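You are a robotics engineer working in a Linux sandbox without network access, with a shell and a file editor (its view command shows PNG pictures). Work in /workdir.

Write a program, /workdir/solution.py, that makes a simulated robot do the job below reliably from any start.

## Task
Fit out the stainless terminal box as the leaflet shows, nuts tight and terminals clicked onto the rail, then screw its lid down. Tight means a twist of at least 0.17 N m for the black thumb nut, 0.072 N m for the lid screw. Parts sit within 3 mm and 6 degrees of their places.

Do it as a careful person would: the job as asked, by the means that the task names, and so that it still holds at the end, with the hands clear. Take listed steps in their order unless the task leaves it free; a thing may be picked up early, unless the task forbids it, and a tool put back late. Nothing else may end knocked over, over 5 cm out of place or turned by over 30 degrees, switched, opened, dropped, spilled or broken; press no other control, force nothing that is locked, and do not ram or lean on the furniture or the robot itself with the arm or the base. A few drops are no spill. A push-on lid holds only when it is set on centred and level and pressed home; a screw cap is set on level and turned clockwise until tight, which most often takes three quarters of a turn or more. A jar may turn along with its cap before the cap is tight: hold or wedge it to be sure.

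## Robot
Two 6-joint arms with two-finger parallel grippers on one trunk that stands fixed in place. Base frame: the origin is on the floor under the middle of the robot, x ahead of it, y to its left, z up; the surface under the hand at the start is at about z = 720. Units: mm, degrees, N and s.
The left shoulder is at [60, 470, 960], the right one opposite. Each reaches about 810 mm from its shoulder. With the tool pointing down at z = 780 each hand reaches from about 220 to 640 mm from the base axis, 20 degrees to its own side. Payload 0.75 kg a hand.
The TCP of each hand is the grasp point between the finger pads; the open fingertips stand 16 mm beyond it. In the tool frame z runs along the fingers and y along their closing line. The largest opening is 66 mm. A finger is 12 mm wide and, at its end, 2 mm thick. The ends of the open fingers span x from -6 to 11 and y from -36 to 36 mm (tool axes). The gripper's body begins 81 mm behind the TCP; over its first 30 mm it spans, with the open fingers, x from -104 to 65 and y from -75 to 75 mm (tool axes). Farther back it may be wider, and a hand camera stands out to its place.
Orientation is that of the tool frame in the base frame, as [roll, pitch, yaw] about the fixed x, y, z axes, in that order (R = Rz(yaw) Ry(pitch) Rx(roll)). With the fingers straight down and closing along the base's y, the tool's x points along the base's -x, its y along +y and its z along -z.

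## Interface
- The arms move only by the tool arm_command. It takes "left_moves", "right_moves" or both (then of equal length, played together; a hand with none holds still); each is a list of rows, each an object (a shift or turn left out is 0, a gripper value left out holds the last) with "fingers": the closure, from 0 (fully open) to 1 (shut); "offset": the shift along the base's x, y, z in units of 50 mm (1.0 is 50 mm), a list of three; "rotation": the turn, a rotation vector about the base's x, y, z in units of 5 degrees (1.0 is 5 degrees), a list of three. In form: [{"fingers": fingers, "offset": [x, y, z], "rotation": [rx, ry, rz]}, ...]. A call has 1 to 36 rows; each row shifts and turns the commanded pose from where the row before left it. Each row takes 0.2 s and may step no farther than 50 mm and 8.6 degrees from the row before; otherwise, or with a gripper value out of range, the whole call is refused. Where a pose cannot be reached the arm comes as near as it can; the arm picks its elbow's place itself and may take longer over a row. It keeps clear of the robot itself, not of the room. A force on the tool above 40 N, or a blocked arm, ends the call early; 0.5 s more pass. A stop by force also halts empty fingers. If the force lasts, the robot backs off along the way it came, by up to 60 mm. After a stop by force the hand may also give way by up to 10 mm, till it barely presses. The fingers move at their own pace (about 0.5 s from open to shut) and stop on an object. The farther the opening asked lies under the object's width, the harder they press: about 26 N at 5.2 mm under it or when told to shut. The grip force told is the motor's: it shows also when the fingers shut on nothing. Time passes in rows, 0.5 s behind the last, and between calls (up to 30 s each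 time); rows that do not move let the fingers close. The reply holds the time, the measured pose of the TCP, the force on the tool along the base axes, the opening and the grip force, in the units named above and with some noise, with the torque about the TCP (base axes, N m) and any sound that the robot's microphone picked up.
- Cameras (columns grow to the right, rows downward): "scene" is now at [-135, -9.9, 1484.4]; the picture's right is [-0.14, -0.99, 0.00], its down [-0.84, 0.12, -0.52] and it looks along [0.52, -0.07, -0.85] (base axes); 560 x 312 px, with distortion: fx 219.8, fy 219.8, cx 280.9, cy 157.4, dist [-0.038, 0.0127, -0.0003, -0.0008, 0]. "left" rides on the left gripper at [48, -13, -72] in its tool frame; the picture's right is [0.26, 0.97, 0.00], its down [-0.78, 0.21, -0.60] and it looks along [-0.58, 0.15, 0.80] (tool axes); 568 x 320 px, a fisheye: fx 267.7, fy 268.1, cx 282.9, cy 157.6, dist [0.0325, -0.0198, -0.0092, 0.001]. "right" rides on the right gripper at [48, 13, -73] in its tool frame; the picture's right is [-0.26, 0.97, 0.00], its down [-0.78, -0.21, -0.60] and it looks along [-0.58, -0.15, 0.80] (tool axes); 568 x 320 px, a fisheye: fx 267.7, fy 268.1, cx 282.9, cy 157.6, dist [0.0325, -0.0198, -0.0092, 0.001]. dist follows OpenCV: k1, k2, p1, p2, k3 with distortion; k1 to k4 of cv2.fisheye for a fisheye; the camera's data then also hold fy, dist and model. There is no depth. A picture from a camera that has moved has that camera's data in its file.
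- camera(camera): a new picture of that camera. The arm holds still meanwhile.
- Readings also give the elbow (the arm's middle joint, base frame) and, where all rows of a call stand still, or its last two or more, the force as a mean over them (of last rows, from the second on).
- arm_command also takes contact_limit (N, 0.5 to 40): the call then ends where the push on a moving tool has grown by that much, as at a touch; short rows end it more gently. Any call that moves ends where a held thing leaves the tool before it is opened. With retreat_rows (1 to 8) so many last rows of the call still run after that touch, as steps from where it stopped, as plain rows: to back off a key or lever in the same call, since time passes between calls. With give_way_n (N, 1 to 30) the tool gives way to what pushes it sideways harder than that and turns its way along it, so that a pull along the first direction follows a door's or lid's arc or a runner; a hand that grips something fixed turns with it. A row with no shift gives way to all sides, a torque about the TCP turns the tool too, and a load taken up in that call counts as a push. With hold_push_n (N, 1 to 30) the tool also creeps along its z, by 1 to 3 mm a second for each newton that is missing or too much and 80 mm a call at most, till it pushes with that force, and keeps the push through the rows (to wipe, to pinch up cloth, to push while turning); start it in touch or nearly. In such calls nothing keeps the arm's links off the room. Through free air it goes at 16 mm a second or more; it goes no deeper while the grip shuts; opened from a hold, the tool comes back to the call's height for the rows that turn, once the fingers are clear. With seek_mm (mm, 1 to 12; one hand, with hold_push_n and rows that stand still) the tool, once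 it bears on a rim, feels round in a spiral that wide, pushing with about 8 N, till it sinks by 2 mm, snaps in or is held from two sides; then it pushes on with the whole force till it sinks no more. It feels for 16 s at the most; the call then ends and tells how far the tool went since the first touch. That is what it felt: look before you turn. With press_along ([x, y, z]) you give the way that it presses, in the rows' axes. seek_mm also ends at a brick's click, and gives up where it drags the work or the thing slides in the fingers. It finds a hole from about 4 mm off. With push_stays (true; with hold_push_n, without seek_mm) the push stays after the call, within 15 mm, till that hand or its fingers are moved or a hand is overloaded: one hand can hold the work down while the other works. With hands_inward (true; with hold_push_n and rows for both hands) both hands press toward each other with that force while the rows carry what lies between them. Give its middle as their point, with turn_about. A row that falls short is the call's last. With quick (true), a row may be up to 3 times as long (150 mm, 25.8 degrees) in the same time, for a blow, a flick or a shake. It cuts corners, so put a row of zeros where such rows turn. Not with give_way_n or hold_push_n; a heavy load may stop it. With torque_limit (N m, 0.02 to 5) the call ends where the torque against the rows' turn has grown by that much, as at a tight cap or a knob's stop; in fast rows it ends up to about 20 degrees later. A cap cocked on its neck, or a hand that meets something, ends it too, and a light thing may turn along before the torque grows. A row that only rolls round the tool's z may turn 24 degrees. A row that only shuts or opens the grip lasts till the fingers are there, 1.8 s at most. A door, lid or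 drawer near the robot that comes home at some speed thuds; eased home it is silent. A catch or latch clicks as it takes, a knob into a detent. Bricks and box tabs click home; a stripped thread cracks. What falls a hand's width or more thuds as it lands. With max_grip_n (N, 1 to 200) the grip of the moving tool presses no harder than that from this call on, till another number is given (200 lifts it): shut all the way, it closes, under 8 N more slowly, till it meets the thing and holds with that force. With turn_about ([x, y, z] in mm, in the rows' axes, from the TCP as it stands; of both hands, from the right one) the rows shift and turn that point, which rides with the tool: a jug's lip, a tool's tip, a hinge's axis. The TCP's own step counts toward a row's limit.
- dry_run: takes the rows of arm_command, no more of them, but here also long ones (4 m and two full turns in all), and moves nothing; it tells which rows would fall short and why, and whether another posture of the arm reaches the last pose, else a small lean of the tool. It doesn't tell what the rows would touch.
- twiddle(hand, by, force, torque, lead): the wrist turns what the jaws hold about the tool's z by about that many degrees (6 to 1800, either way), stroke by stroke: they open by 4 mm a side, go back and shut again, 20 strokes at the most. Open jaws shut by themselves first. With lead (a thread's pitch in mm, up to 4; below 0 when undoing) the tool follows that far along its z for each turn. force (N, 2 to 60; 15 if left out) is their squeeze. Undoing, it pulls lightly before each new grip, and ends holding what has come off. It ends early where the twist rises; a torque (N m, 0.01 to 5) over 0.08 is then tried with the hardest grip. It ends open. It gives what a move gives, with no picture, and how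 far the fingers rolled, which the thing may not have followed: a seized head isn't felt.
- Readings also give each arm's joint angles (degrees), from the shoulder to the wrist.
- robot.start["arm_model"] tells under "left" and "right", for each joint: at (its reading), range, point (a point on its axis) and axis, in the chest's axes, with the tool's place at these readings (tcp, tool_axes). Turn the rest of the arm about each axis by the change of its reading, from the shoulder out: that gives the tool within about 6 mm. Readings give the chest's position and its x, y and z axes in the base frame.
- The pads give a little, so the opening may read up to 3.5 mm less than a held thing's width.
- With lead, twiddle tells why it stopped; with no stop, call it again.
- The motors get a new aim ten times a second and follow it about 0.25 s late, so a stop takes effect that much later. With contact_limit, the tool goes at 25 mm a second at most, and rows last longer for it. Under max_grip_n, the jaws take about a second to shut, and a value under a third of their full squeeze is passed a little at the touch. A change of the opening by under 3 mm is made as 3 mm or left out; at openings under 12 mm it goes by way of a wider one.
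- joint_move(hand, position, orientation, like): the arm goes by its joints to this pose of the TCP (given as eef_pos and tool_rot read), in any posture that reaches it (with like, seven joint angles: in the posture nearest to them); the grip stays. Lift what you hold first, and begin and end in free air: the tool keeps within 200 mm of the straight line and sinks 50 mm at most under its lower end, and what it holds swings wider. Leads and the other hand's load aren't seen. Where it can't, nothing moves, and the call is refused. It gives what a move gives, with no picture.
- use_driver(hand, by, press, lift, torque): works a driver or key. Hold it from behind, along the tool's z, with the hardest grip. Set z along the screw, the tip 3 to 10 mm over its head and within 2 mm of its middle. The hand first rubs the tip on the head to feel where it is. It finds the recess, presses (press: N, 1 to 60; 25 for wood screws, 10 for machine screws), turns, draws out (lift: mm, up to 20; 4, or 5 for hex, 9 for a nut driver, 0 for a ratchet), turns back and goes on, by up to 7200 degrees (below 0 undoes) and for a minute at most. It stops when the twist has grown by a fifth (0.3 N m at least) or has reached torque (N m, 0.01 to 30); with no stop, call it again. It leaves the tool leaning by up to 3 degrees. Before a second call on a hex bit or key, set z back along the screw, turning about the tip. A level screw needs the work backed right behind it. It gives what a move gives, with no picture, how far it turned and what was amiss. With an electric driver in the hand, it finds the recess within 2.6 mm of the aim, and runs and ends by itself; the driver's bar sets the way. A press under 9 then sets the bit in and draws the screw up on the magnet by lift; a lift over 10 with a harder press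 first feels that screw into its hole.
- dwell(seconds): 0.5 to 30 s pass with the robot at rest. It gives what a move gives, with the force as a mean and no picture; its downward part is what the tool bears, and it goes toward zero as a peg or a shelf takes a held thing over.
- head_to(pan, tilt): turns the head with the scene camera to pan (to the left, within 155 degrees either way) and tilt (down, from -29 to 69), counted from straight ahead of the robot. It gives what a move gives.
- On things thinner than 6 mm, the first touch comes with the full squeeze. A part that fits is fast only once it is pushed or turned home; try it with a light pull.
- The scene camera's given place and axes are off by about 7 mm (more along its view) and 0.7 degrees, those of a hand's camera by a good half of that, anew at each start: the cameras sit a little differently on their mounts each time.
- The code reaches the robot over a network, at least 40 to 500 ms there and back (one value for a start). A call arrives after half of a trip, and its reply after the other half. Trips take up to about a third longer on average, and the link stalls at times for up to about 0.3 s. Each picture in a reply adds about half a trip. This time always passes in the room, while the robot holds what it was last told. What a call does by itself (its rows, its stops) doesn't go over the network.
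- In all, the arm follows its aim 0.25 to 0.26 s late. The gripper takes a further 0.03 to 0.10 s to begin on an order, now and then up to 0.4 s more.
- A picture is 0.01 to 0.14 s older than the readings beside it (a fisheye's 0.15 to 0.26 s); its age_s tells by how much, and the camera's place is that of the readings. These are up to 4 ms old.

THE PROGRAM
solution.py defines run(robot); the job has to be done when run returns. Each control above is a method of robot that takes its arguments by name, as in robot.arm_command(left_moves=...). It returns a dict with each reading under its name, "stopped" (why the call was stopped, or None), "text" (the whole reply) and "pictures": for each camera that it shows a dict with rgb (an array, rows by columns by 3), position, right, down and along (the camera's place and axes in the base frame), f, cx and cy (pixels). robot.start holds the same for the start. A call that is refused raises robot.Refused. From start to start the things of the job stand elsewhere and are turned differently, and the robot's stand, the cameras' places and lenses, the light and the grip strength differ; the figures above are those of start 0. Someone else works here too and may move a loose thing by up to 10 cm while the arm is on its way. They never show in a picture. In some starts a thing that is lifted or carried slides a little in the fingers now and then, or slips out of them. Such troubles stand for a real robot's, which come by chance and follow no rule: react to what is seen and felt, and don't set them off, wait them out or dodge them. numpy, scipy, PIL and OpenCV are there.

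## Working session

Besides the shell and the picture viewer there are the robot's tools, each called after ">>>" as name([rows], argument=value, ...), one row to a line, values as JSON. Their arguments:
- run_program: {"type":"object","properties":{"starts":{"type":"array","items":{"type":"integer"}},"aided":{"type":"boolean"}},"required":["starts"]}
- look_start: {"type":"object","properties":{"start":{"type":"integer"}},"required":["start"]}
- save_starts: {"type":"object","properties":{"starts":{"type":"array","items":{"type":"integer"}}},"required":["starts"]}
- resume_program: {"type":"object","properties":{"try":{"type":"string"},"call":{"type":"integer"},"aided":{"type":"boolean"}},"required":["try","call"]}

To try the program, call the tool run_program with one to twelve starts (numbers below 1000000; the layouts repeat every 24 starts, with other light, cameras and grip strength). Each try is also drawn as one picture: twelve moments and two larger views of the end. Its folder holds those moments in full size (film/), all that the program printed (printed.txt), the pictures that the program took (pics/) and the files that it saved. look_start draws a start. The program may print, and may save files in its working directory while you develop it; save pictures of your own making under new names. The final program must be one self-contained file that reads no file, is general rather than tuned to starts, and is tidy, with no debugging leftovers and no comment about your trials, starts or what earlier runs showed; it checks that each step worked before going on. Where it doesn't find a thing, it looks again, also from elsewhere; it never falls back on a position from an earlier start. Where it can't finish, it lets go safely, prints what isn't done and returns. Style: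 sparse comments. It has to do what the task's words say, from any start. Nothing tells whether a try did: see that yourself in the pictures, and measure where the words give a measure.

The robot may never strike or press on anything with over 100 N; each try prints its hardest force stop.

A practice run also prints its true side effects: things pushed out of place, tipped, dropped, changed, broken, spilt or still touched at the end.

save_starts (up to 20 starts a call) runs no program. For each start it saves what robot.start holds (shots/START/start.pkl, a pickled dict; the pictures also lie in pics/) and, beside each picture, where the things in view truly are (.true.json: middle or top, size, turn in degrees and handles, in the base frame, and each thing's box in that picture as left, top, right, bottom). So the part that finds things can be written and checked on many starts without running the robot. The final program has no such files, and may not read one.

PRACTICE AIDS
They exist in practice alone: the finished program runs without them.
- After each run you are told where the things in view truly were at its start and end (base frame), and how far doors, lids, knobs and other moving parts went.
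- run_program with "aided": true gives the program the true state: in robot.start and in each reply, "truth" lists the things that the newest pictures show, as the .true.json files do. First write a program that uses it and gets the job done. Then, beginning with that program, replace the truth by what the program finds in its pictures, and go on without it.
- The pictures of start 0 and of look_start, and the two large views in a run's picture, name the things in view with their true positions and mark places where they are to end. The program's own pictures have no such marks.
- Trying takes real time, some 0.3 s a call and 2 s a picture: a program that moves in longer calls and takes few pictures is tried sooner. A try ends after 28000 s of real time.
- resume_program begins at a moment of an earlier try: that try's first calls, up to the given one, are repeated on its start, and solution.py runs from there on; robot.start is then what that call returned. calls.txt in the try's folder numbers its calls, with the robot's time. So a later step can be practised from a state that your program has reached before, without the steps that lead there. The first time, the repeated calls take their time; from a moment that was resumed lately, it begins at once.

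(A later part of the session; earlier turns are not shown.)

>>> run_program(starts=[48,50,53,54,56,58,61,63,64,67,69,70], aided=true)

```text
start 48: the program ran to its end; ended at 3622 s after 1758 calls; force stops 0; side effects: none; picture: runs/021_start48/film.png
truly, at the start (base frame, mm): mounting plate middle [332.0, 290.0, 730.0], turned -96.0 degrees; terminal rail middle [292.0, -21.0, 737.0], turned -120.0 degrees; cable entry middle [613.0, 12.0, 737.0], turned 84.0 degrees; cable entry middle [597.0, -160.0, 737.0], turned -101.0 degrees; stainless lid middle [546.0, 254.0, 738.0], turned -92.0 degrees; black thumb nut middle [231.0, -281.0, 734.0], turned 161.0 degrees; black thumb nut middle [469.0, -269.0, 734.0], turned -42.0 degrees; green terminal middle [439.0, -349.0, 726.0], turned 27.0 degrees; grey terminal middle [281.0, -165.0, 726.0], turned 86.0 degrees; grey terminal middle [299.0, -256.0, 726.0], turned -145.0 degrees; grey terminal middle [212.0, -548.0, 726.0], turned -169.0 degrees; blue terminal middle [380.0, -258.0, 726.0], turned 166.0 degrees; blue terminal middle [325.0, -349.0, 726.0], turned -151.0 degrees; fuse terminal middle [488.0, -517.0, 726.0], turned -72.0 degrees; green terminal middle [343.0, -435.0, 726.0], turned 135.0 degrees; end stop middle [283.0, -523.0, 726.0], turned 142.0 degrees
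truly, at the end (base frame, mm): cable entry middle [388.0, -95.0, 777.0], turned -90.0 degrees; cable entry middle [388.0, -5.0, 777.0], turned -90.0 degrees; stainless lid middle [464.0, -51.0, 804.0], turned -90.0 degrees; lid screw middle [528.0, 58.0, 790.0], turned 97.0 degrees; lid screw middle [402.0, 58.0, 790.0], turned 164.0 degrees; yellow cross screwdriver middle [470.0, -434.0, 828.0], turned 4.0 degrees
The box is fitted out and closed.
calls 1758 pics 254 robot 3622s real 5741s cpu 394s

start 50: the program ran to its end; ended at 3448 s after 1565 calls; force stops 0; side effects: none; picture: runs/021_start50/film.png
truly, at the start (base frame, mm): mounting plate middle [290.0, 179.0, 730.0], turned -92.0 degrees; terminal rail middle [304.0, -32.0, 737.0], turned -92.0 degrees; cable entry middle [599.0, -470.0, 737.0], turned 5.0 degrees; cable entry middle [287.0, -244.0, 737.0], turned 171.0 degrees; stainless lid middle [571.0, 264.0, 738.0], turned 160.0 degrees; black thumb nut middle [275.0, -296.0, 734.0], turned -85.0 degrees; black thumb nut middle [240.0, -568.0, 734.0], turned 50.0 degrees; green terminal middle [373.0, -559.0, 726.0], turned 146.0 degrees; grey terminal middle [573.0, -295.0, 726.0], turned -40.0 degrees; grey terminal middle [357.0, -293.0, 726.0], turned 4.0 degrees; grey terminal middle [624.0, -370.0, 726.0], turned -41.0 degrees; blue terminal middle [284.0, -378.0, 726.0], turned -106.0 degrees; blue terminal middle [366.0, -375.0, 726.0], turned 81.0 degrees; fuse terminal middle [561.0, -533.0, 726.0], turned 124.0 degrees; green terminal middle [283.0, -507.0, 726.0], turned 169.0 degrees; end stop middle [220.0, -235.0, 726.0], turned -42.0 degrees
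truly, at the end (base frame, mm): cable entry middle [340.0, -55.0, 777.0], turned -90.0 degrees; cable entry middle [340.0, -145.0, 777.0], turned -90.0 degrees; stainless lid middle [415.0, -100.0, 804.0], turned 90.0 degrees; lid screw middle [479.0, 8.0, 790.0], turned 102.0 degrees; yellow cross screwdriver middle [420.0, -484.0, 828.0], turned 4.0 degrees
stopped in row 9 (right hand): the held thing left the tool; the commanded pose is now the measured one
the green terminal does not click onto the rail
The box is fitted out and closed.
calls 1565 pics 216 robot 3448s real 5409s cpu 379s

start 53: the program ran to its end; ended at 3458 s after 1814 calls; force stops 1, the hardest at 40 N; side effects: none; picture: runs/021_start53/film.png
truly, at the start (base frame, mm): mounting plate middle [368.0, 368.0, 730.0], turned -100.0 degrees; terminal rail middle [340.0, 148.0, 737.0], turned -61.0 degrees; cable entry middle [293.0, -16.0, 737.0], turned 122.0 degrees; cable entry middle [406.0, -151.0, 737.0], turned -178.0 degrees; stainless lid middle [582.0, 433.0, 738.0], turned 76.0 degrees; black thumb nut middle [449.0, 217.0, 734.0], turned -16.0 degrees; black thumb nut middle [404.0, -92.0, 734.0], turned -95.0 degrees; green terminal middle [392.0, -34.0, 726.0], turned -16.0 degrees; grey terminal middle [433.0, -206.0, 726.0], turned -86.0 degrees; grey terminal middle [660.0, -214.0, 726.0], turned 127.0 degrees; grey terminal middle [442.0, -466.0, 726.0], turned 102.0 degrees; blue terminal middle [555.0, -435.0, 726.0], turned -127.0 degrees; blue terminal middle [329.0, -130.0, 726.0], turned -133.0 degrees; fuse terminal middle [313.0, -258.0, 726.0], turned 62.0 degrees; green terminal middle [419.0, -284.0, 726.0], turned 83.0 degrees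; end stop middle [518.0, -261.0, 726.0], turned -24.0 degrees
truly, at the end (base frame, mm): cable entry middle [438.0, 94.0, 777.0], turned -90.0 degrees; cable entry middle [438.0, 4.0, 777.0], turned -90.0 degrees; stainless lid middle [514.0, 49.0, 804.0], turned 90.0 degrees; lid screw middle [451.0, 157.0, 790.0], turned 140.0 degrees; lid screw middle [577.0, 158.0, 790.0], turned 84.0 degrees
the fingers missed the grey terminal
the grey terminal does not click onto the rail
stopped in row 5 (left hand): the force on the tool passed its limit at 40 N (the readings are from after the stop); the commanded pose is now the measured one
The box is fitted out and closed.
calls 1814 pics 206 robot 3458s real 5751s cpu 339s

start 54: the program ran to its end; ended at 3515 s after 1613 calls; force stops 3, the hardest at 42 N; side effects: none; picture: runs/021_start54/film.png
truly, at the start (base frame, mm): mounting plate middle [298.0, 338.0, 730.0], turned -76.0 degrees; terminal rail middle [244.0, 96.0, 737.0], turned -85.0 degrees; cable entry middle [528.0, -357.0, 737.0], turned 81.0 degrees; cable entry middle [338.0, -76.0, 737.0], turned 106.0 degrees; stainless lid middle [499.0, 373.0, 738.0], turned 102.0 degrees; black thumb nut middle [232.0, -248.0, 734.0], turned 99.0 degrees; black thumb nut middle [336.0, 57.0, 734.0], turned -121.0 degrees; green terminal middle [330.0, -19.0, 726.0], turned 88.0 degrees; grey terminal middle [381.0, -251.0, 726.0], turned 74.0 degrees; grey terminal middle [609.0, -134.0, 726.0], turned 161.0 degrees; grey terminal middle [238.0, -53.0, 726.0], turned -151.0 degrees; blue terminal middle [471.0, -137.0, 726.0], turned 131.0 degrees; blue terminal middle [380.0, -346.0, 726.0], turned 132.0 degrees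; fuse terminal middle [437.0, -439.0, 726.0], turned -163.0 degrees; green terminal middle [268.0, -415.0, 726.0], turned 103.0 degrees; end stop middle [371.0, -162.0, 726.0], turned -118.0 degrees
truly, at the end (base frame, mm): cable entry middle [388.0, 5.0, 777.0], turned -90.0 degrees; cable entry middle [388.0, 95.0, 777.0], turned -90.0 degrees; stainless lid middle [464.0, 50.0, 804.0], turned 90.0 degrees; lid screw middle [527.0, -58.0, 790.0], turned 43.0 degrees; lid screw middle [401.0, -58.0, 790.0], turned -166.0 degrees; yellow cross screwdriver middle [470.0, -334.0, 828.0], turned 4.0 degrees
the grey terminal does not click onto the rail
the grey terminal does not click onto the rail
stopped in row 4 (left hand): the force on the tool passed its limit at 42 N (the readings are from after the stop); the commanded pose is now the measured one
stopped in row 4 (left hand): the force on the tool passed its limit at 40 N (the readings are from after the stop); the commanded pose is now the measured one
stopped in row 4 (left hand): the force on the tool passed its limit at 40 N (the readings are from after the stop); the commanded pose is now the measured one
The box is fitted out and closed.
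calls 1613 pics 232 robot 3515s real 5584s cpu 383s

start 56: the program ran to its end; ended at 2279 s after 928 calls; force stops 6, the hardest at 40 N; side effects: none; picture: runs/021_start56/film.png
truly, at the start (base frame, mm): mounting plate middle [321.0, 251.0, 730.0], turned 117.0 degrees; terminal rail middle [293.0, 32.0, 737.0], turned 52.0 degrees; cable entry middle [583.0, -91.0, 737.0], turned -104.0 degrees; cable entry middle [253.0, -437.0, 737.0], turned -98.0 degrees; stainless lid middle [532.0, 227.0, 738.0], turned -103.0 degrees; black thumb nut middle [291.0, -135.0, 734.0], turned -82.0 degrees; black thumb nut middle [282.0, -198.0, 734.0], turned -88.0 degrees; green terminal middle [371.0, -353.0, 726.0], turned 152.0 degrees; grey terminal middle [336.0, -573.0, 726.0], turned 148.0 degrees; grey terminal middle [473.0, -332.0, 726.0], turned -25.0 degrees; grey terminal middle [321.0, -459.0, 726.0], turned -50.0 degrees; blue terminal middle [479.0, -243.0, 726.0], turned -17.0 degrees; blue terminal middle [255.0, -549.0, 726.0], turned 132.0 degrees; fuse terminal middle [275.0, -306.0, 726.0], turned 51.0 degrees; green terminal middle [475.0, -507.0, 726.0], turned 149.0 degrees; end stop middle [362.0, -208.0, 726.0], turned -102.0 degrees
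truly, at the end (base frame, mm): mounting plate middle [464.0, -48.0, 739.0], turned -90.0 degrees; terminal rail middle [465.0, -50.0, 749.0], turned -90.0 degrees; cable entry middle [583.0, -91.0, 737.0], turned -104.0 degrees; cable entry middle [253.0, -437.0, 737.0], turned -98.0 degrees; stainless lid middle [532.0, 227.0, 738.0], turned -103.0 degrees; black thumb nut middle [464.0, 28.0, 748.0], turned -159.0 degrees; black thumb nut middle [464.0, -126.0, 748.0], turned 151.0 degrees; green terminal middle [465.0, 2.0, 759.0], turned 90.0 degrees; grey terminal middle [362.0, 129.0, 726.0], turned -87.0 degrees; grey terminal middle [355.0, 159.0, 732.0], turned 90.0 degrees; grey terminal middle [366.0, 119.0, 739.0], turned 92.0 degrees; blue terminal middle [479.0, -243.0, 726.0], turned -17.0 degrees; blue terminal middle [255.0, -549.0, 726.0], turned 132.0 degrees; fuse terminal middle [275.0, -306.0, 726.0], turned 51.0 degrees; green terminal middle [475.0, -507.0, 726.0], turned 149.0 degrees; end stop middle [362.0, -208.0, 726.0], turned -102.0 degrees
stopped in row 15 (left hand): the held thing left the tool; the commanded pose is now the measured one
stopped in row 6 (left hand): the held thing left the tool; the commanded pose is now the measured one
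the grey terminal does not click onto the rail
stopped in row 5 (left hand): the force on the tool passed its limit at 40 N (the readings are from after the stop); the commanded pose is now the measured one
stopped in row 5 (left hand): the force on the tool passed its limit at 40 N (the readings are from after the stop); the commanded pose is now the measured one
stopped in row 5 (left hand): the force on the tool passed its limit at 40 N (the readings are from after the stop); the commanded pose is now the measured one
stopped in row 5 (left hand): the force on the tool passed its limit at 40 N (the readings are from after the stop); the commanded pose is now the measured one
the grey terminal does not click onto the rail
stopped in row 4 (left hand): the force on the tool passed its limit at 40 N (the readings are from after the stop); the commanded pose is now the measured one
stopped in row 5 (left hand): the force on the tool passed its limit at 40 N (the readings are from after the stop); the commanded pose is now the measured one
the grey terminal is out of reach
the grey terminal is out of reach
the grey terminal is out of reach
the grey terminal is out of reach
the grey terminal is out of reach
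Not done: terminal 4 (grey), terminal 5 (blue), terminal 6 (blue), terminal 7 (red), terminal 8 (green), terminal 9 (white), cable entry 1, cable entry 2, the lid, lid screw 1, lid screw 2, lid screw 3, lid screw 4, tightening lid screw 1, tightening lid screw 2, tightening lid screw 3, tightening lid screw 4
calls 928 pics 193 robot 2279s real 3239s cpu 386s

start 58: the program ran to its end; ended at 3304 s after 1587 calls; force stops 0; side effects: none; picture: runs/021_start58/film.png
truly, at the start (base frame, mm): mounting plate middle [365.0, 317.0, 730.0], turned -61.0 degrees; terminal rail middle [314.0, 101.0, 737.0], turned -113.0 degrees; cable entry middle [239.0, -308.0, 737.0], turned -66.0 degrees; cable entry middle [621.0, -209.0, 737.0], turned -49.0 degrees; stainless lid middle [620.0, 422.0, 738.0], turned -163.0 degrees; black thumb nut middle [243.0, -186.0, 734.0], turned 4.0 degrees; black thumb nut middle [331.0, -33.0, 734.0], turned -80.0 degrees; green terminal middle [336.0, -401.0, 726.0], turned -119.0 degrees; grey terminal middle [456.0, -457.0, 726.0], turned 128.0 degrees; grey terminal middle [543.0, -341.0, 726.0], turned 89.0 degrees; grey terminal middle [303.0, -294.0, 726.0], turned -103.0 degrees; blue terminal middle [379.0, -263.0, 726.0], turned 112.0 degrees; blue terminal middle [365.0, -121.0, 726.0], turned 174.0 degrees; fuse terminal middle [301.0, -220.0, 726.0], turned 50.0 degrees; green terminal middle [372.0, -336.0, 726.0], turned 103.0 degrees; end stop middle [596.0, -25.0, 726.0], turned 146.0 degrees
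truly, at the end (base frame, mm): cable entry middle [389.0, 95.0, 777.0], turned -90.0 degrees; cable entry middle [389.0, 4.0, 777.0], turned -90.0 degrees; stainless lid middle [465.0, 50.0, 804.0], turned -90.0 degrees; lid screw middle [528.0, -59.0, 790.0], turned 173.0 degrees; lid screw middle [402.0, -59.0, 790.0], turned 115.0 degrees; lid screw middle [402.0, 157.0, 790.0], turned -146.0 degrees; yellow cross screwdriver middle [470.0, -334.0, 828.0], turned 4.0 degrees
the grey terminal does not click onto the rail
The box is fitted out and closed.
calls 1587 pics 249 robot 3304s real 5080s cpu 381s

start 61: the program ran to its end; ended at 4360 s after 2139 calls; force stops 0; side effects: term lid is still touched; lid screw is still touched; picture: runs/021_start61/film.png
truly, at the start (base frame, mm): mounting plate middle [394.0, 260.0, 730.0], turned 65.0 degrees; terminal rail middle [380.0, 32.0, 737.0], turned -100.0 degrees; cable entry middle [382.0, -436.0, 737.0], turned 57.0 degrees; cable entry middle [426.0, -591.0, 737.0], turned -155.0 degrees; stainless lid middle [585.0, 316.0, 738.0], turned 92.0 degrees; black thumb nut middle [640.0, -264.0, 734.0], turned 71.0 degrees; black thumb nut middle [432.0, -161.0, 734.0], turned 27.0 degrees; green terminal middle [565.0, -326.0, 726.0], turned 3.0 degrees; grey terminal middle [567.0, -257.0, 726.0], turned 82.0 degrees; grey terminal middle [713.0, -306.0, 726.0], turned -100.0 degrees; grey terminal middle [418.0, -321.0, 726.0], turned 150.0 degrees; blue terminal middle [445.0, -106.0, 726.0], turned -77.0 degrees; blue terminal middle [457.0, -409.0, 726.0], turned 71.0 degrees; fuse terminal middle [627.0, -537.0, 726.0], turned 164.0 degrees; green terminal middle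 [460.0, -522.0, 726.0], turned 103.0 degrees; end stop middle [546.0, -638.0, 726.0], turned -88.0 degrees
truly, at the end (base frame, mm): cable entry middle [489.0, -146.0, 777.0], turned -90.0 degrees; cable entry middle [489.0, -56.0, 777.0], turned -90.0 degrees; stainless lid middle [565.0, -100.0, 804.0], turned 90.0 degrees; lid screw middle [628.0, -208.0, 793.0], turned -160.0 degrees; lid screw middle [627.0, 8.0, 790.0], turned 106.0 degrees; lid screw middle [502.0, -209.0, 792.0], turned 17.0 degrees; stainless case middle [565.0, -100.0, 757.0], turned -90.0 degrees; yellow cross screwdriver middle [570.0, -484.0, 828.0], turned 4.0 degrees; leaflet middle [807.0, -24.0, 853.0], turned -85.0 degrees
the fingers do not get hold of the thumb nut
the lid screw lies badly in the fingers
the lid screw does not go in
A lid screw is turned in as far as the fingers can, but its twist was not felt.
ENDED: SystemExit('time limit')
calls 2139 pics 224 robot 4360s real 6301s cpu 362s

start 63: the program ran to its end; ended at 1845 s after 948 calls; force stops 0; side effects: none; picture: runs/021_start63/film.png
truly, at the start (base frame, mm): mounting plate middle [376.0, 267.0, 730.0], turned -87.0 degrees; terminal rail middle [308.0, -20.0, 737.0], turned -100.0 degrees; cable entry middle [389.0, -153.0, 737.0], turned -136.0 degrees; cable entry middle [650.0, -237.0, 737.0], turned 44.0 degrees; stainless lid middle [674.0, 280.0, 738.0], turned -27.0 degrees; black thumb nut middle [400.0, 61.0, 734.0], turned 68.0 degrees; black thumb nut middle [492.0, -249.0, 734.0], turned 176.0 degrees; green terminal middle [390.0, -423.0, 726.0], turned -88.0 degrees; grey terminal middle [306.0, -268.0, 726.0], turned -75.0 degrees; grey terminal middle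 [416.0, -527.0, 726.0], turned 45.0 degrees; grey terminal middle [348.0, -341.0, 726.0], turned 66.0 degrees; blue terminal middle [323.0, -588.0, 726.0], turned 161.0 degrees; blue terminal middle [561.0, -261.0, 726.0], turned 110.0 degrees; fuse terminal middle [517.0, -338.0, 726.0], turned -178.0 degrees; green terminal middle [310.0, -165.0, 726.0], turned 82.0 degrees; end stop middle [706.0, -466.0, 726.0], turned -73.0 degrees
truly, at the end (base frame, mm): mounting plate middle [514.0, -100.0, 739.0], turned -90.0 degrees; terminal rail middle [514.0, -101.0, 749.0], turned -90.0 degrees; cable entry middle [389.0, -153.0, 737.0], turned -136.0 degrees; cable entry middle [650.0, -237.0, 737.0], turned 44.0 degrees; stainless lid middle [674.0, 280.0, 738.0], turned -27.0 degrees; black thumb nut middle [514.0, -178.0, 748.0], turned -41.0 degrees; black thumb nut middle [514.0, -24.0, 748.0], turned 94.0 degrees; green terminal middle [390.0, -423.0, 726.0], turned -88.0 degrees; grey terminal middle [306.0, -268.0, 726.0], turned -75.0 degrees; grey terminal middle [515.0, -75.0, 759.0], turned -90.0 degrees; grey terminal middle [515.0, -62.0, 759.0], turned -91.0 degrees; blue terminal middle [323.0, -588.0, 726.0], turned 161.0 degrees; blue terminal middle [561.0, -261.0, 726.0], turned 110.0 degrees; fuse terminal middle [517.0, -338.0, 726.0], turned -178.0 degrees; green terminal middle [515.0, -49.0, 759.0], turned -90.0 degrees; end stop middle [359.0, -39.0, 736.0], turned 0.0 degrees
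the grey terminal does not click onto the rail
the grey terminal does not click onto the rail
the grey terminal does not click onto the rail
the grey terminal does not click onto the rail
the grey terminal does not click onto the rail
the grey terminal does not click onto the rail
the grey terminal does not click onto the rail
the grey terminal does not click onto the rail
Not done: terminal 4 (grey), terminal 5 (blue), terminal 6 (blue), terminal 7 (red), terminal 8 (green), terminal 9 (white), cable entry 1, cable entry 2, the lid, lid screw 1, lid screw 2, lid screw 3, lid screw 4, tightening lid screw 1, tightening lid screw 2, tightening lid screw 3, tightening lid screw 4
calls 948 pics 137 robot 1845s real 2838s cpu 252s

start 64: the program ran to its end; ended at 720 s after 271 calls; force stops 0; side effects: none; picture: runs/021_start64/film.png
truly, at the start (base frame, mm): mounting plate middle [323.0, 436.0, 730.0], turned -64.0 degrees; terminal rail middle [192.0, 139.0, 737.0], turned -89.0 degrees; cable entry middle [563.0, 133.0, 737.0], turned -37.0 degrees; cable entry middle [298.0, -100.0, 737.0], turned -102.0 degrees; stainless lid middle [569.0, 421.0, 738.0], turned 3.0 degrees; black thumb nut middle [413.0, 273.0, 734.0], turned -109.0 degrees; black thumb nut middle [470.0, -390.0, 734.0], turned 114.0 degrees; green terminal middle [210.0, -218.0, 726.0], turned -57.0 degrees; grey terminal middle [366.0, -175.0, 726.0], turned 124.0 degrees; grey terminal middle [403.0, -85.0, 726.0], turned 14.0 degrees; grey terminal middle [334.0, -341.0, 726.0], turned 177.0 degrees; blue terminal middle [261.0, 137.0, 726.0], turned 86.0 degrees; blue terminal middle [672.0, -231.0, 726.0], turned 105.0 degrees; fuse terminal middle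 [340.0, -440.0, 726.0], turned -56.0 degrees; green terminal middle [453.0, -188.0, 726.0], turned 169.0 degrees; end stop middle [283.0, -164.0, 726.0], turned 96.0 degrees
truly, at the end (base frame, mm): mounting plate middle [414.0, 102.0, 739.0], turned -90.0 degrees; terminal rail middle [414.0, 100.0, 749.0], turned -91.0 degrees; cable entry middle [563.0, 133.0, 737.0], turned -37.0 degrees; cable entry middle [298.0, -100.0, 737.0], turned -102.0 degrees; stainless lid middle [569.0, 421.0, 738.0], turned 3.0 degrees; black thumb nut middle [414.0, 178.0, 748.0], turned 52.0 degrees; black thumb nut middle [470.0, -390.0, 734.0], turned 114.0 degrees; grey terminal middle [366.0, -175.0, 726.0], turned 124.0 degrees; grey terminal middle [403.0, -85.0, 726.0], turned 14.0 degrees; grey terminal middle [334.0, -341.0, 726.0], turned 177.0 degrees; blue terminal middle [261.0, 137.0, 726.0], turned 86.0 degrees; blue terminal middle [672.0, -231.0, 726.0], turned 105.0 degrees; fuse terminal middle [340.0, -440.0, 726.0], turned -56.0 degrees; green terminal middle [453.0, -188.0, 726.0], turned 169.0 degrees; end stop middle [283.0, -164.0, 726.0], turned 96.0 degrees; lid screw middle [511.0, -345.0, 723.0], turned -35.0 degrees
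the thumb nut cannot be brought to its place
the thumb nut cannot be brought to its place
the thumb nut cannot be brought to its place
the thumb nut cannot be brought to its place
the thumb nut cannot be brought to its place
the thumb nut cannot be brought to its place
the thumb nut cannot be brought to its place
the thumb nut cannot be brought to its place
Not done: thumb nut 2, terminal 1 (green), terminal 2 (grey), terminal 3 (grey), terminal 4 (grey), terminal 5 (blue), terminal 6 (blue), terminal 7 (red), terminal 8 (green), terminal 9 (white), cable entry 1, cable entry 2, the lid, lid screw 1, lid screw 2, lid screw 3, lid screw 4, tightening lid screw 1, tightening lid screw 2, tightening lid screw 3, tightening lid screw 4
calls 271 pics 34 robot 720s real 1286s cpu 176s

start 67: the program ran to its end; ended at 3375 s after 1577 calls; force stops 0; side effects: none; picture: runs/021_start67/film.png
truly, at the start (base frame, mm): mounting plate middle [303.0, 251.0, 730.0], turned -91.0 degrees; terminal rail middle [293.0, -1.0, 737.0], turned -102.0 degrees; cable entry middle [328.0, -266.0, 737.0], turned 52.0 degrees; cable entry middle [252.0, -434.0, 737.0], turned -133.0 degrees; stainless lid middle [518.0, 349.0, 738.0], turned -108.0 degrees; black thumb nut middle [333.0, -179.0, 734.0], turned 3.0 degrees; black thumb nut middle [399.0, -257.0, 734.0], turned 40.0 degrees; green terminal middle [490.0, -292.0, 726.0], turned 67.0 degrees; grey terminal middle [392.0, -454.0, 726.0], turned -32.0 degrees; grey terminal middle [427.0, -164.0, 726.0], turned -59.0 degrees; grey terminal middle [330.0, -353.0, 726.0], turned -178.0 degrees; blue terminal middle [596.0, -99.0, 726.0], turned 156.0 degrees; blue terminal middle [592.0,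 -417.0, 726.0], turned 31.0 degrees; fuse terminal middle [254.0, -278.0, 726.0], turned 93.0 degrees; green terminal middle [588.0, -286.0, 726.0], turned -161.0 degrees; end stop middle [315.0, -534.0, 726.0], turned -141.0 degrees
truly, at the end (base frame, mm): cable entry middle [389.0, 45.0, 777.0], turned -90.0 degrees; cable entry middle [388.0, -45.0, 777.0], turned -90.0 degrees; stainless lid middle [464.0, 1.0, 804.0], turned -90.0 degrees; lid screw middle [401.0, -108.0, 790.0], turned -32.0 degrees; lid screw middle [402.0, 108.0, 790.0], turned -3.0 degrees; lid screw middle [527.0, -108.0, 790.0], turned 135.0 degrees; lid screw middle [528.0, 108.0, 790.0], turned 44.0 degrees; yellow cross screwdriver middle [470.0, -384.0, 828.0], turned 4.0 degrees
stopped in row 5 (right hand): the held thing left the tool; the commanded pose is now the measured one
The box is fitted out and closed.
calls 1577 pics 237 robot 3375s real 5220s cpu 417s

start 69: the program ran to its end; ended at 3506 s after 1781 calls; force stops 0; side effects: none; picture: runs/021_start69/film.png
truly, at the start (base frame, mm): mounting plate middle [410.0, 220.0, 730.0], turned -3.0 degrees; terminal rail middle [350.0, 36.0, 737.0], turned 97.0 degrees; cable entry middle [622.0, -182.0, 737.0], turned 97.0 degrees; cable entry middle [654.0, -307.0, 737.0], turned 103.0 degrees; stainless lid middle [632.0, 341.0, 738.0], turned 91.0 degrees; black thumb nut middle [423.0, 134.0, 734.0], turned 172.0 degrees; black thumb nut middle [355.0, -276.0, 734.0], turned 48.0 degrees; green terminal middle [705.0, -399.0, 726.0], turned -55.0 degrees; grey terminal middle [338.0, -164.0, 726.0], turned -118.0 degrees; grey terminal middle [438.0, -408.0, 726.0], turned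 -26.0 degrees; grey terminal middle [399.0, -156.0, 726.0], turned 175.0 degrees; blue terminal middle [296.0, -496.0, 726.0], turned 96.0 degrees; blue terminal middle [388.0, -592.0, 726.0], turned 154.0 degrees; fuse terminal middle [479.0, -499.0, 726.0], turned 49.0 degrees; green terminal middle [320.0, -338.0, 726.0], turned 40.0 degrees; end stop middle [473.0, -235.0, 726.0], turned -121.0 degrees
truly, at the end (base frame, mm): cable entry middle [439.0, -94.0, 777.0], turned -90.0 degrees; cable entry middle [439.0, -4.0, 777.0], turned -90.0 degrees; stainless lid middle [515.0, -50.0, 804.0], turned 90.0 degrees; lid screw middle [452.0, -158.0, 790.0], turned -138.0 degrees; lid screw middle [578.0, 58.0, 790.0], turned 72.0 degrees; lid screw middle [452.0, 58.0, 790.0], turned 142.0 degrees; yellow cross screwdriver middle [520.0, -434.0, 828.0], turned 4.0 degrees
the grey terminal does not click onto the rail
the grey terminal does not click onto the rail
the fingers do not get hold of the lid screw
The box is fitted out and closed.
calls 1781 pics 254 robot 3506s real 5989s cpu 403s

start 70: the program ran to its end; ended at 1439 s after 544 calls; force stops 0; side effects: none; picture: runs/021_start70/film.png
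truly, at the start (base frame, mm): mounting plate middle [249.0, 375.0, 730.0], turned 102.0 degrees; terminal rail middle [246.0, 121.0, 737.0], turned -129.0 degrees; cable entry middle [557.0, -213.0, 737.0], turned 152.0 degrees; cable entry middle [204.0, -431.0, 737.0], turned -92.0 degrees; stainless lid middle [460.0, 337.0, 738.0], turned 64.0 degrees; black thumb nut middle [295.0, -24.0, 734.0], turned 73.0 degrees; green terminal middle [311.0, -218.0, 726.0], turned -5.0 degrees; grey terminal middle [276.0, -384.0, 726.0], turned -17.0 degrees; grey terminal middle [571.0, -374.0, 726.0], turned -72.0 degrees; grey terminal middle [218.0, -496.0, 726.0], turned -48.0 degrees; blue terminal middle [302.0, -306.0, 726.0], turned -56.0 degrees; blue terminal middle [379.0, -270.0, 726.0], turned 179.0 degrees; fuse terminal middle [224.0, -311.0, 726.0], turned -49.0 degrees; green terminal middle [488.0, -458.0, 726.0], turned -89.0 degrees; end stop middle [204.0, -45.0, 726.0], turned -82.0 degrees; lid screw middle [416.0, -156.0, 723.0], turned -9.0 degrees
truly, at the end (base frame, mm): mounting plate middle [415.0, 0.0, 739.0], turned -90.0 degrees; terminal rail middle [246.0, 121.0, 737.0], turned -129.0 degrees; cable entry middle [557.0, -213.0, 737.0], turned 152.0 degrees; stainless lid middle [460.0, 337.0, 738.0], turned 64.0 degrees; black thumb nut middle [519.0, -30.0, 734.0], turned 179.0 degrees; black thumb nut middle [295.0, -24.0, 734.0], turned 73.0 degrees; green terminal middle [311.0, -218.0, 726.0], turned -5.0 degrees; grey terminal middle [276.0, -384.0, 726.0], turned -17.0 degrees; grey terminal middle [571.0, -374.0, 726.0], turned -72.0 degrees; grey terminal middle [218.0, -496.0, 726.0], turned -48.0 degrees; blue terminal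 middle [302.0, -306.0, 726.0], turned -56.0 degrees; blue terminal middle [379.0, -270.0, 726.0], turned 179.0 degrees; fuse terminal middle [224.0, -311.0, 726.0], turned -49.0 degrees; green terminal middle [488.0, -458.0, 726.0], turned -89.0 degrees; end stop middle [204.0, -45.0, 726.0], turned -82.0 degrees; lid screw middle [546.0, -74.0, 723.0], turned 34.0 degrees
no good grasp on the mounting plate
no good grasp on the mounting plate
no good grasp on the mounting plate
the rail is out of reach
the rail is out of reach
the rail is out of reach
the rail is out of reach
the rail is out of reach
the rail is out of reach
the rail is out of reach
the rail is out of reach
Not done: the rail, thumb nut 1, thumb nut 2, terminal 1 (green), terminal 2 (grey), terminal 3 (grey), terminal 4 (grey), terminal 5 (blue), terminal 6 (blue), terminal 7 (red), terminal 8 (green), terminal 9 (white), cable entry 1, cable entry 2, the lid, lid screw 1, lid screw 2, lid screw 3, lid screw 4, tightening lid screw 1, tightening lid screw 2, tightening lid screw 3, tightening lid screw 4
calls 544 pics 123 robot 1439s real 1870s cpu 372s
```

```bash
cd /workdir && wc -l src/*.py && cat src/j_job.py
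```

```text
   185 src/a_geom.py
    71 src/b_kin.py
   154 src/c_parts.py
   123 src/d_belief.py
   237 src/e_arm.py
   357 src/f_see.py
   203 src/g_scene.py
   362 src/h_plan.py
   424 src/i_hand.py
   332 src/j_job.py
  2448 total


# ---------------------------------------------------------------- fitting the parts

class Seat:
    """Where a part belongs in a frame; it is let go at `release` and first meets its mate `entry` above that."""

    def __init__(self, frame, local, entry, clear, release=np.eye(4)):
        self.frame, self.local, self.entry, self.clear, self.release = frame, local, entry, clear, release

    def pose(self):
        return self.frame.pose() @ self.local @ self.release


class Job(Handler):
    def aim(self, arm, seat, height=0.0, aside=np.zeros(6)):
        return nudge(shift(z=height) @ seat.pose() @ arm.twin, aside) @ inv(arm.held.local)

    def height(self, thing, seat):
        return thing.pose()[2, 3] - seat.pose()[2, 3]

    def offer(self, choices, seat, spare=11):
        """Brings a part to just above where it meets its mate."""
        kind = choices[0].kind
        move = self.fetch(choices, lambda terrain: endings(terrain, self.arms, kind, seat.pose() @ np.array(kind.twins), spare))
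        arm = move.arm
        arm.twin, arm.sounds = kind.twins[move.place], ""
        self.bring(arm, seat)
        return arm

    def bring(self, arm, seat):
        if arm.held.kind is SCREW:
            self.gauge(arm)
        self.go(arm, arm.solve(self.aim(arm, seat, seat.clear)))
        self.recheck(arm, self.box)

    def steer(self, arm, seat, height, aside=np.zeros(6), across=0.7, **options):
        thing = arm.held
        angle = np.clip(40 / thing.model.radius, 0.35, 2.0)
        return arm.settle(self.aim(arm, seat, height, aside), across, 2.0, (max(angle, 1), max(angle, 1), angle), thing.local[:3, 3], **options)

    def line_up(self, arm, seat, aside=np.zeros(6)):
        arm.line(self.aim(arm, seat, seat.entry + 6, aside), 10, learn=True)
        self.steer(arm, seat, seat.entry + 5, aside, 1.5, tries=2)
        self.recheck(arm, self.box)
        self.steer(arm, seat, seat.entry + 4, aside, learn=False)

    def wiggle(self, arm, seat, radius, press, turns=3, aside=np.zeros(6)):
        """Presses lightly and circles, so that a part on the rim of its hole drops in."""
        thing = arm.held
        height, f = self.height(thing, seat), np.linspace(0, 1, 8 * turns + 1)[1:]
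        r, a = radius * np.minimum(1.2 * f, 9 - 9 * f), 2 * np.pi * turns * f
        yaw = np.degrees(r / thing.model.radius) * np.sin(1.6 * a) * (thing.model.radius > 40)
        path = [self.aim(arm, seat, height, d + aside) for d in np.c_[r * np.cos(a), r * np.sin(a), np.zeros((len(f), 3)), yaw]]
        arm.follow(arm.solve(np.array(path)), push=-press * EZ)

    def lower(self, arm, seat, to, step=6, aside=np.zeros(6), pushes=(0, 1.2, 2.5)):
        """Goes down by steps, pushing a little where it sticks, and tells whether the part got so far."""
        thing, stuck = arm.held, 0
        for _ in range(20):
            before = self.height(thing, seat)
            if before < to + 0.7 or stuck == len(pushes):
                break
            goal = max(to - 1.5, before - step)
            q = arm.toward(self.aim(arm, seat, goal, aside), thing.local[:3, 3], np.array([0.7, 0.7, 1, 1, 1, 0.5]))
            arm.follow(np.linspace(arm.q, q, 3)[1:], push=np.outer((0.5, 1), -pushes[stuck] * EZ))
            stuck = stuck + 1 if before - self.height(thing, seat) < 0.25 * (before - goal) else 0
        return self.height(thing, seat) < to + 0.7

    def work_down(self, arm, seat, to, radii, aside=np.zeros(6), slack=0.7):
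        """Lowers the held part, with a wiggle wherever it is held up."""
        for radius in (*radii, None):
            self.lower(arm, seat, to, aside=aside)
            if self.height(arm.held, seat) < to + slack or arm.snapped():
                return True
            if radius:
                self.wiggle(arm, seat, radius, 1.0 if arm.held.kind is SCREW else 2.0, 2 + (radius > 3), aside)
        return False

    def dab(self, arm, seat):
        """Sets a thin part down at places round its hole, without dragging it, until it sinks in."""
        inward = 0.5 * unit((arm.shoulder - seat.pose()[:3, 3]) * (1, 1, 0))
        for n in range(6):
            aside = np.r_[inward[:2] + (n > 0) * self.random.normal(0, 0.7, 2), 0, 0, 0, 0]
            if n:
                self.steer(arm, seat, self.height(arm.held, seat) + 3.5, aside, 0.5, tries=2, learn=False)
            if self.lower(arm, seat, seat.entry - 5.5, 4.5, aside, (0,)):
                return True
        return False

    def insert(self, arm, seat, to, slack=2.0, aside=np.zeros(6), radii=(2.5, 4.5)):
        """Gets the held part past the rim of its mate and down to a height."""
        for _ in range(3):
            self.line_up(arm, seat, aside)
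            if self.work_down(arm, seat, max(to, seat.entry - 3.5), radii, aside) and self.work_down(arm, seat, to, (1.5, 3), aside, slack):
                return
        arm.held.failures += 1
        raise Trouble(f"the {arm.held} does not go in")

    def press(self, arm, forces):
        """Presses the held part down ever harder until it snaps in."""
        q = arm.q
        for force in forces:
            arm.follow([q] * 3, 1, push=np.outer((force - 4, force - 2, force), -EZ))
            if arm.snapped():
                break
        arm.follow([arm.q] * 2, 1, push=np.outer((force / 2, 0.5), -EZ))

    def leave(self, arm, seat, opening, exact=0.7):
        thing = arm.held
        self.let_go(arm, seat.frame, opening)
        thing.local = thing.local @ inv(arm.twin)
        thing.loosen(spread(1, 1, 20, 10, 10, 2))
        thing.pin(seat.local, exact, exact, 1.5, 1, 1, exact)
        thing.fitted = True
        self.back_off(arm, thing)
        return thing

    def check(self, arm, thing, seat):
        """Looks whether the part lies in its seat; if it lies elsewhere, it counts as loose again."""
        thing.loosen(spread(1, 1, 1.5, *[60 / thing.model.radius] * 3))
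        taken = []
        while not self.look(arm, [self.box, thing]).get(thing) and len(taken) < 3:
            _, q, _ = self.vantage([arm], apply(thing.pose(), thing.model.corners), 300 + thing.model.radius, taken)
            self.go(arm, q)
            taken.append(q)
            thing.loosen(spread(1.5, 1.5, 2, *[100 / thing.model.radius] * 3))
        off = gap(thing.within(seat.frame), seat.local)
        if np.linalg.norm(off[:3]) > 3.5 or np.linalg.norm(off[3:]) > 6:
            thing.fitted = False
            raise Trouble(f"the {thing} does not lie in its place")

    def loose(self, things, colour=None):
        return [t for t in things if not t.fitted and colour in (None, t.colour)]

    def fit_plate(self):
        seat = Seat(self.box, shift(z=POST_TOP), 9, 60, shift(z=13) @ spin(x=5))
        arm = self.offer([self.plate], seat, 5)
        self.insert(arm, seat, -3, 7)
        self.check(arm, self.leave(arm, seat, 17), seat)

    def fit_rail(self):
        seat = Seat(self.box, shift(z=PLATE_TOP), STUD_TOP - PLATE_TOP, 45)
        arm = self.offer([self.rail], seat)
        self.insert(arm, seat, 0)
        self.press(arm, (6, 10))
        self.check(arm, self.leave(arm, seat, 43), seat)

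    def start_nut(self, stud):
        seat = Seat(self.box, shift(*stud, RAIL_FLOOR), STUD_TOP - RAIL_FLOOR - 6.5, 34, shift(z=6.5))
        arm = self.offer(self.loose(self.nuts), seat, 7)
        self.insert(arm, seat, 0, 3)
        self.leave(arm, seat, 31, 0.3)

    def fit_terminal(self, place):
        seat = Seat(self.box, shift(ROW_PITCH * (place - 4), 0, RAIL_TOP - 5), 5, 43)
        arm = self.offer(self.loose(self.terminals, ROW[place]), seat)
        aside = np.r_[4.5 * self.box.pose()[:3, 0], 0, 0, 0]
        self.steer(arm, seat, seat.clear - 4, aside, 1.5)
        self.insert(arm, seat, 0.5, 1.8, aside, (2, 3))
        for _ in range(4):
            self.steer(arm, seat, self.height(arm.held, seat), -0.1 * aside, 0.8, tries=2, learn=False, push=-EZ)
            self.recheck(arm, self.box)
            off = gap(arm.held.within(self.box), seat.local @ arm.twin)
            if np.linalg.norm(off[:2]) < 1.8 or arm.snapped():
                break
        if np.linalg.norm(off[:2]) < 2.7 and not arm.snapped():
            self.press(arm, (10, 14, 18, 23))
        if not arm.snapped():
            raise Trouble(f"the {arm.held} does not click onto the rail")
        self.look(arm, [self.box, self.leave(arm, seat, 59)])

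    def fit_entry(self, x):
        seat = Seat(self.box, shift(x, -76.25, NOTCH_FLOOR), BOX_TOP - NOTCH_FLOOR, 48)
        arm = self.offer(self.loose(self.entries), seat)
        self.insert(arm, seat, 0)
        self.press(arm, (8, 14))
        self.check(arm, self.leave(arm, seat, 38), seat)

    def fit_lid(self):
        seat = Seat(self.box, shift(z=LID_SEAT), 7.5, 30)
        arm = self.offer([self.lid], seat)
        self.insert(arm, seat, 0)
        self.press(arm, (6, 12))
        self.check(arm, self.leave(arm, seat, arm.grasp.opening), seat)

    def start_screw(self, hole):
        seat = Seat(self.lid, shift(*hole, LID_THICKNESS), 11.5, 26, shift(z=6))
        arm = self.offer(self.loose(self.screws), seat)
        for n in range(4):
            if n:
                self.bring(arm, seat)
            self.line_up(arm, seat)
            before = self.view
            head = before.silhouette(SCREW_HEAD, arm.held.pose()) > 0.5
            if self.dab(arm, seat) and self.work_down(arm, seat, 0, (1.5,), slack=2.5):
                self.recheck(arm, self.lid)
                if resemblance(before, self.view, head) > 0.76:
                    return self.leave(arm, seat, 15, 0.3)
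        raise Trouble(f"the {arm.held} does not go in")

    def fastener(self, frame, local):
        """The nut or screw that was put at this place, if any."""
        place = (frame.pose() @ local)[:3, 3]
        return next((t for t in self.nuts + self.screws if t.fitted and np.linalg.norm(t.pose()[:3, 3] - place) < 20), None)

    def stroke(self, arm, path, bear, twist):
        """Grips, turns and lets go; tells whether the fingers held something, and whether it resisted with the twist."""
        opening, tight = arm.opening, False
        try:
            if twist:
                arm.follow(path[[0] * bear + [0]], 1, push=-1.5 * EZ, jaws=(bear, 0))
                arm.follow(path[1:], push=-1.5 * EZ, torque_limit=twist)
            else:
                arm.follow(np.r_[path[[0] * bear], path[1:]], push=-1.5 * EZ, jaws=(bear, 0))
        except Trouble as trouble:
            tight = "torque" in str(trouble)
            if not tight and "left the tool" not in str(trouble):
                raise
        gripped = arm.width > 0.8 * (opening - 7)
        if not arm.anchored:
            arm.jaws(opening)
            arm.anchor()
        back = np.r_[[arm.q], path[np.abs(path - arm.q).sum(1).argmin()::-1]]
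        arm.follow(back, 1, push=0.7 * EZ * (bear > 0), learn=not bear, jaws=(1, opening))
        return gripped, tight and gripped

    def screw_down(self, frame, local, grasps, turns, twists, bear):
        """Turns a nut or screw clockwise until it resists with these twists in a row; at a zero the fingers give their most."""
        thing = self.fastener(frame, local)
        terrain, opening = self.terrain(thing), grasps[0].width + 7
        cost, arm, grasp, first, last = best_stroke(terrain, self.arms, frame.pose() @ local, grasps, opening)
        if not np.isfinite(cost):
            raise Trouble(f"no room to turn the {thing}")
        span = first - last

        def tools():
            return np.array([frame.pose() @ local @ spin(z=a) @ grasp.tool for a in np.linspace(first, last, int(span / 7.6) + 2)])

        arm.opening = opening
        self.go(arm, self.hover(terrain, arm, tools()[0], 30))
        self.look(arm, [self.box, frame])
        arm.line(shift(z=5) @ tools()[0], learn=True)
        stops, misses, felt = 0, 0, False
        while stops < len(twists) and misses < 4 and thing.turned < 360 * (turns + 2.7):
            arm.settle(shift(z=bear / 2) @ tools()[0], 1.6, 1.5, 2.5, tries=3, learn=not bear)
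            twist = twists[stops] * (stops > 0 or thing.turned + span > 360 * turns)
            gripped, tight = self.stroke(arm, arm.solve(tools())[:7 if stops else None], bear, twist)
            if gripped:
                thing.turned += span / 2 if stops or tight else span - 6
                stops, felt, misses = stops + 1 if tight or stops and not twist else 0, felt or tight, 0
            else:
                misses += 1
                self.look(arm, [self.box, frame])
        self.back_off(arm, thing, 35)
        if misses == 4 and not thing.turned:
            thing.forget()
        if misses == 4:
            raise Trouble(f"the fingers do not get hold of the {thing}")
        if not felt:
            print(f"A {thing} is turned in as far as the fingers can, but its twist was not felt.")

    def tighten_nut(self, stud):
        if not self.fastener(self.box, shift(*stud, RAIL_FLOOR)):
            self.start_nut(stud)
        self.screw_down(self.box, shift(*stud, RAIL_FLOOR), NUT_TURNING, 5.8, (0.12, 0.17, 0.17), 0)

    def tighten_screw(self, hole):
        if not self.fastener(self.lid, shift(*hole, LID_THICKNESS)):
            self.start_screw(hole)
        self.screw_down(self.lid, shift(*hole, LID_THICKNESS), SCREW_TURNING, 3.6, (0.03, 0, 0.03, 0), 3)

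    def free_screws(self):
        """Sweeps out the screws that will be beyond the fingers, while there are parts left to do it with."""
        closed = copy(self.lid)
        closed.parent, closed.local = self.box, shift(z=LID_SEAT)
        for _ in range(10):
            with suppress(Trouble):
                self.locate(self.screws, len(LID_HOLES))
            for screw in [t for t in self.screws if t.parent]:
                later = Terrain([closed] + [t for t in self.fixtures + self.screws if t.parent and t is not screw], self.box)
                if graspable(later, self.arms, SCREW, screw.pose()) > 50 and plan_skew(later, self.arms, screw, self.random).cost > 15:
                    self.sweep(screw, later)
                    break
            else:
                return

    def survey(self):
        self.begin()
        self.search(lambda: all(t.parent for t in self.parts), 380)

    def steps(self):
        yield "finding the parts", self.survey
        yield "freeing the lid screws", partial(self.attempt, self.free_screws, 2)
        yield "the mounting plate", self.fit_plate
        yield "the rail", self.fit_rail
        for n, stud in enumerate(STUDS, 1):
            yield f"thumb nut {n}", partial(self.tighten_nut, stud)
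        for n, colour in enumerate(ROW):
            yield f"terminal {n + 1} ({colour})", partial(self.fit_terminal, n)
        for n, x in enumerate(NOTCHES, 1):
            yield f"cable entry {n}", partial(self.fit_entry, x)
        yield "the lid", self.fit_lid
        for n, hole in enumerate(LID_HOLES, 1):
            yield f"lid screw {n}", partial(self.start_screw, hole)
        for n, hole in enumerate(LID_HOLES, 1):
            yield f"tightening lid screw {n}", partial(self.tighten_screw, hole)

    def attempt(self, step, tries=8):
        """Does a step, beginning anew after each trouble; tells whether it got done."""
        for _ in range(tries):
            try:
                if self.box.parent:
                    self.recover()
                step()
                return True
            except Exception as trouble:
                print(trouble)
        return False

    def work(self):
        steps = list(self.steps())
        while steps and self.attempt(steps[0][1]):
            steps.pop(0)
        if self.box.parent and not self.attempt(self.park, 3):
            for arm in self.arms:
                arm.jaws(66)
        print("Not done: " + ", ".join(name for name, _ in steps) if steps else "The box is fitted out and closed.")


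def run(robot):
    Job(robot).work()
```

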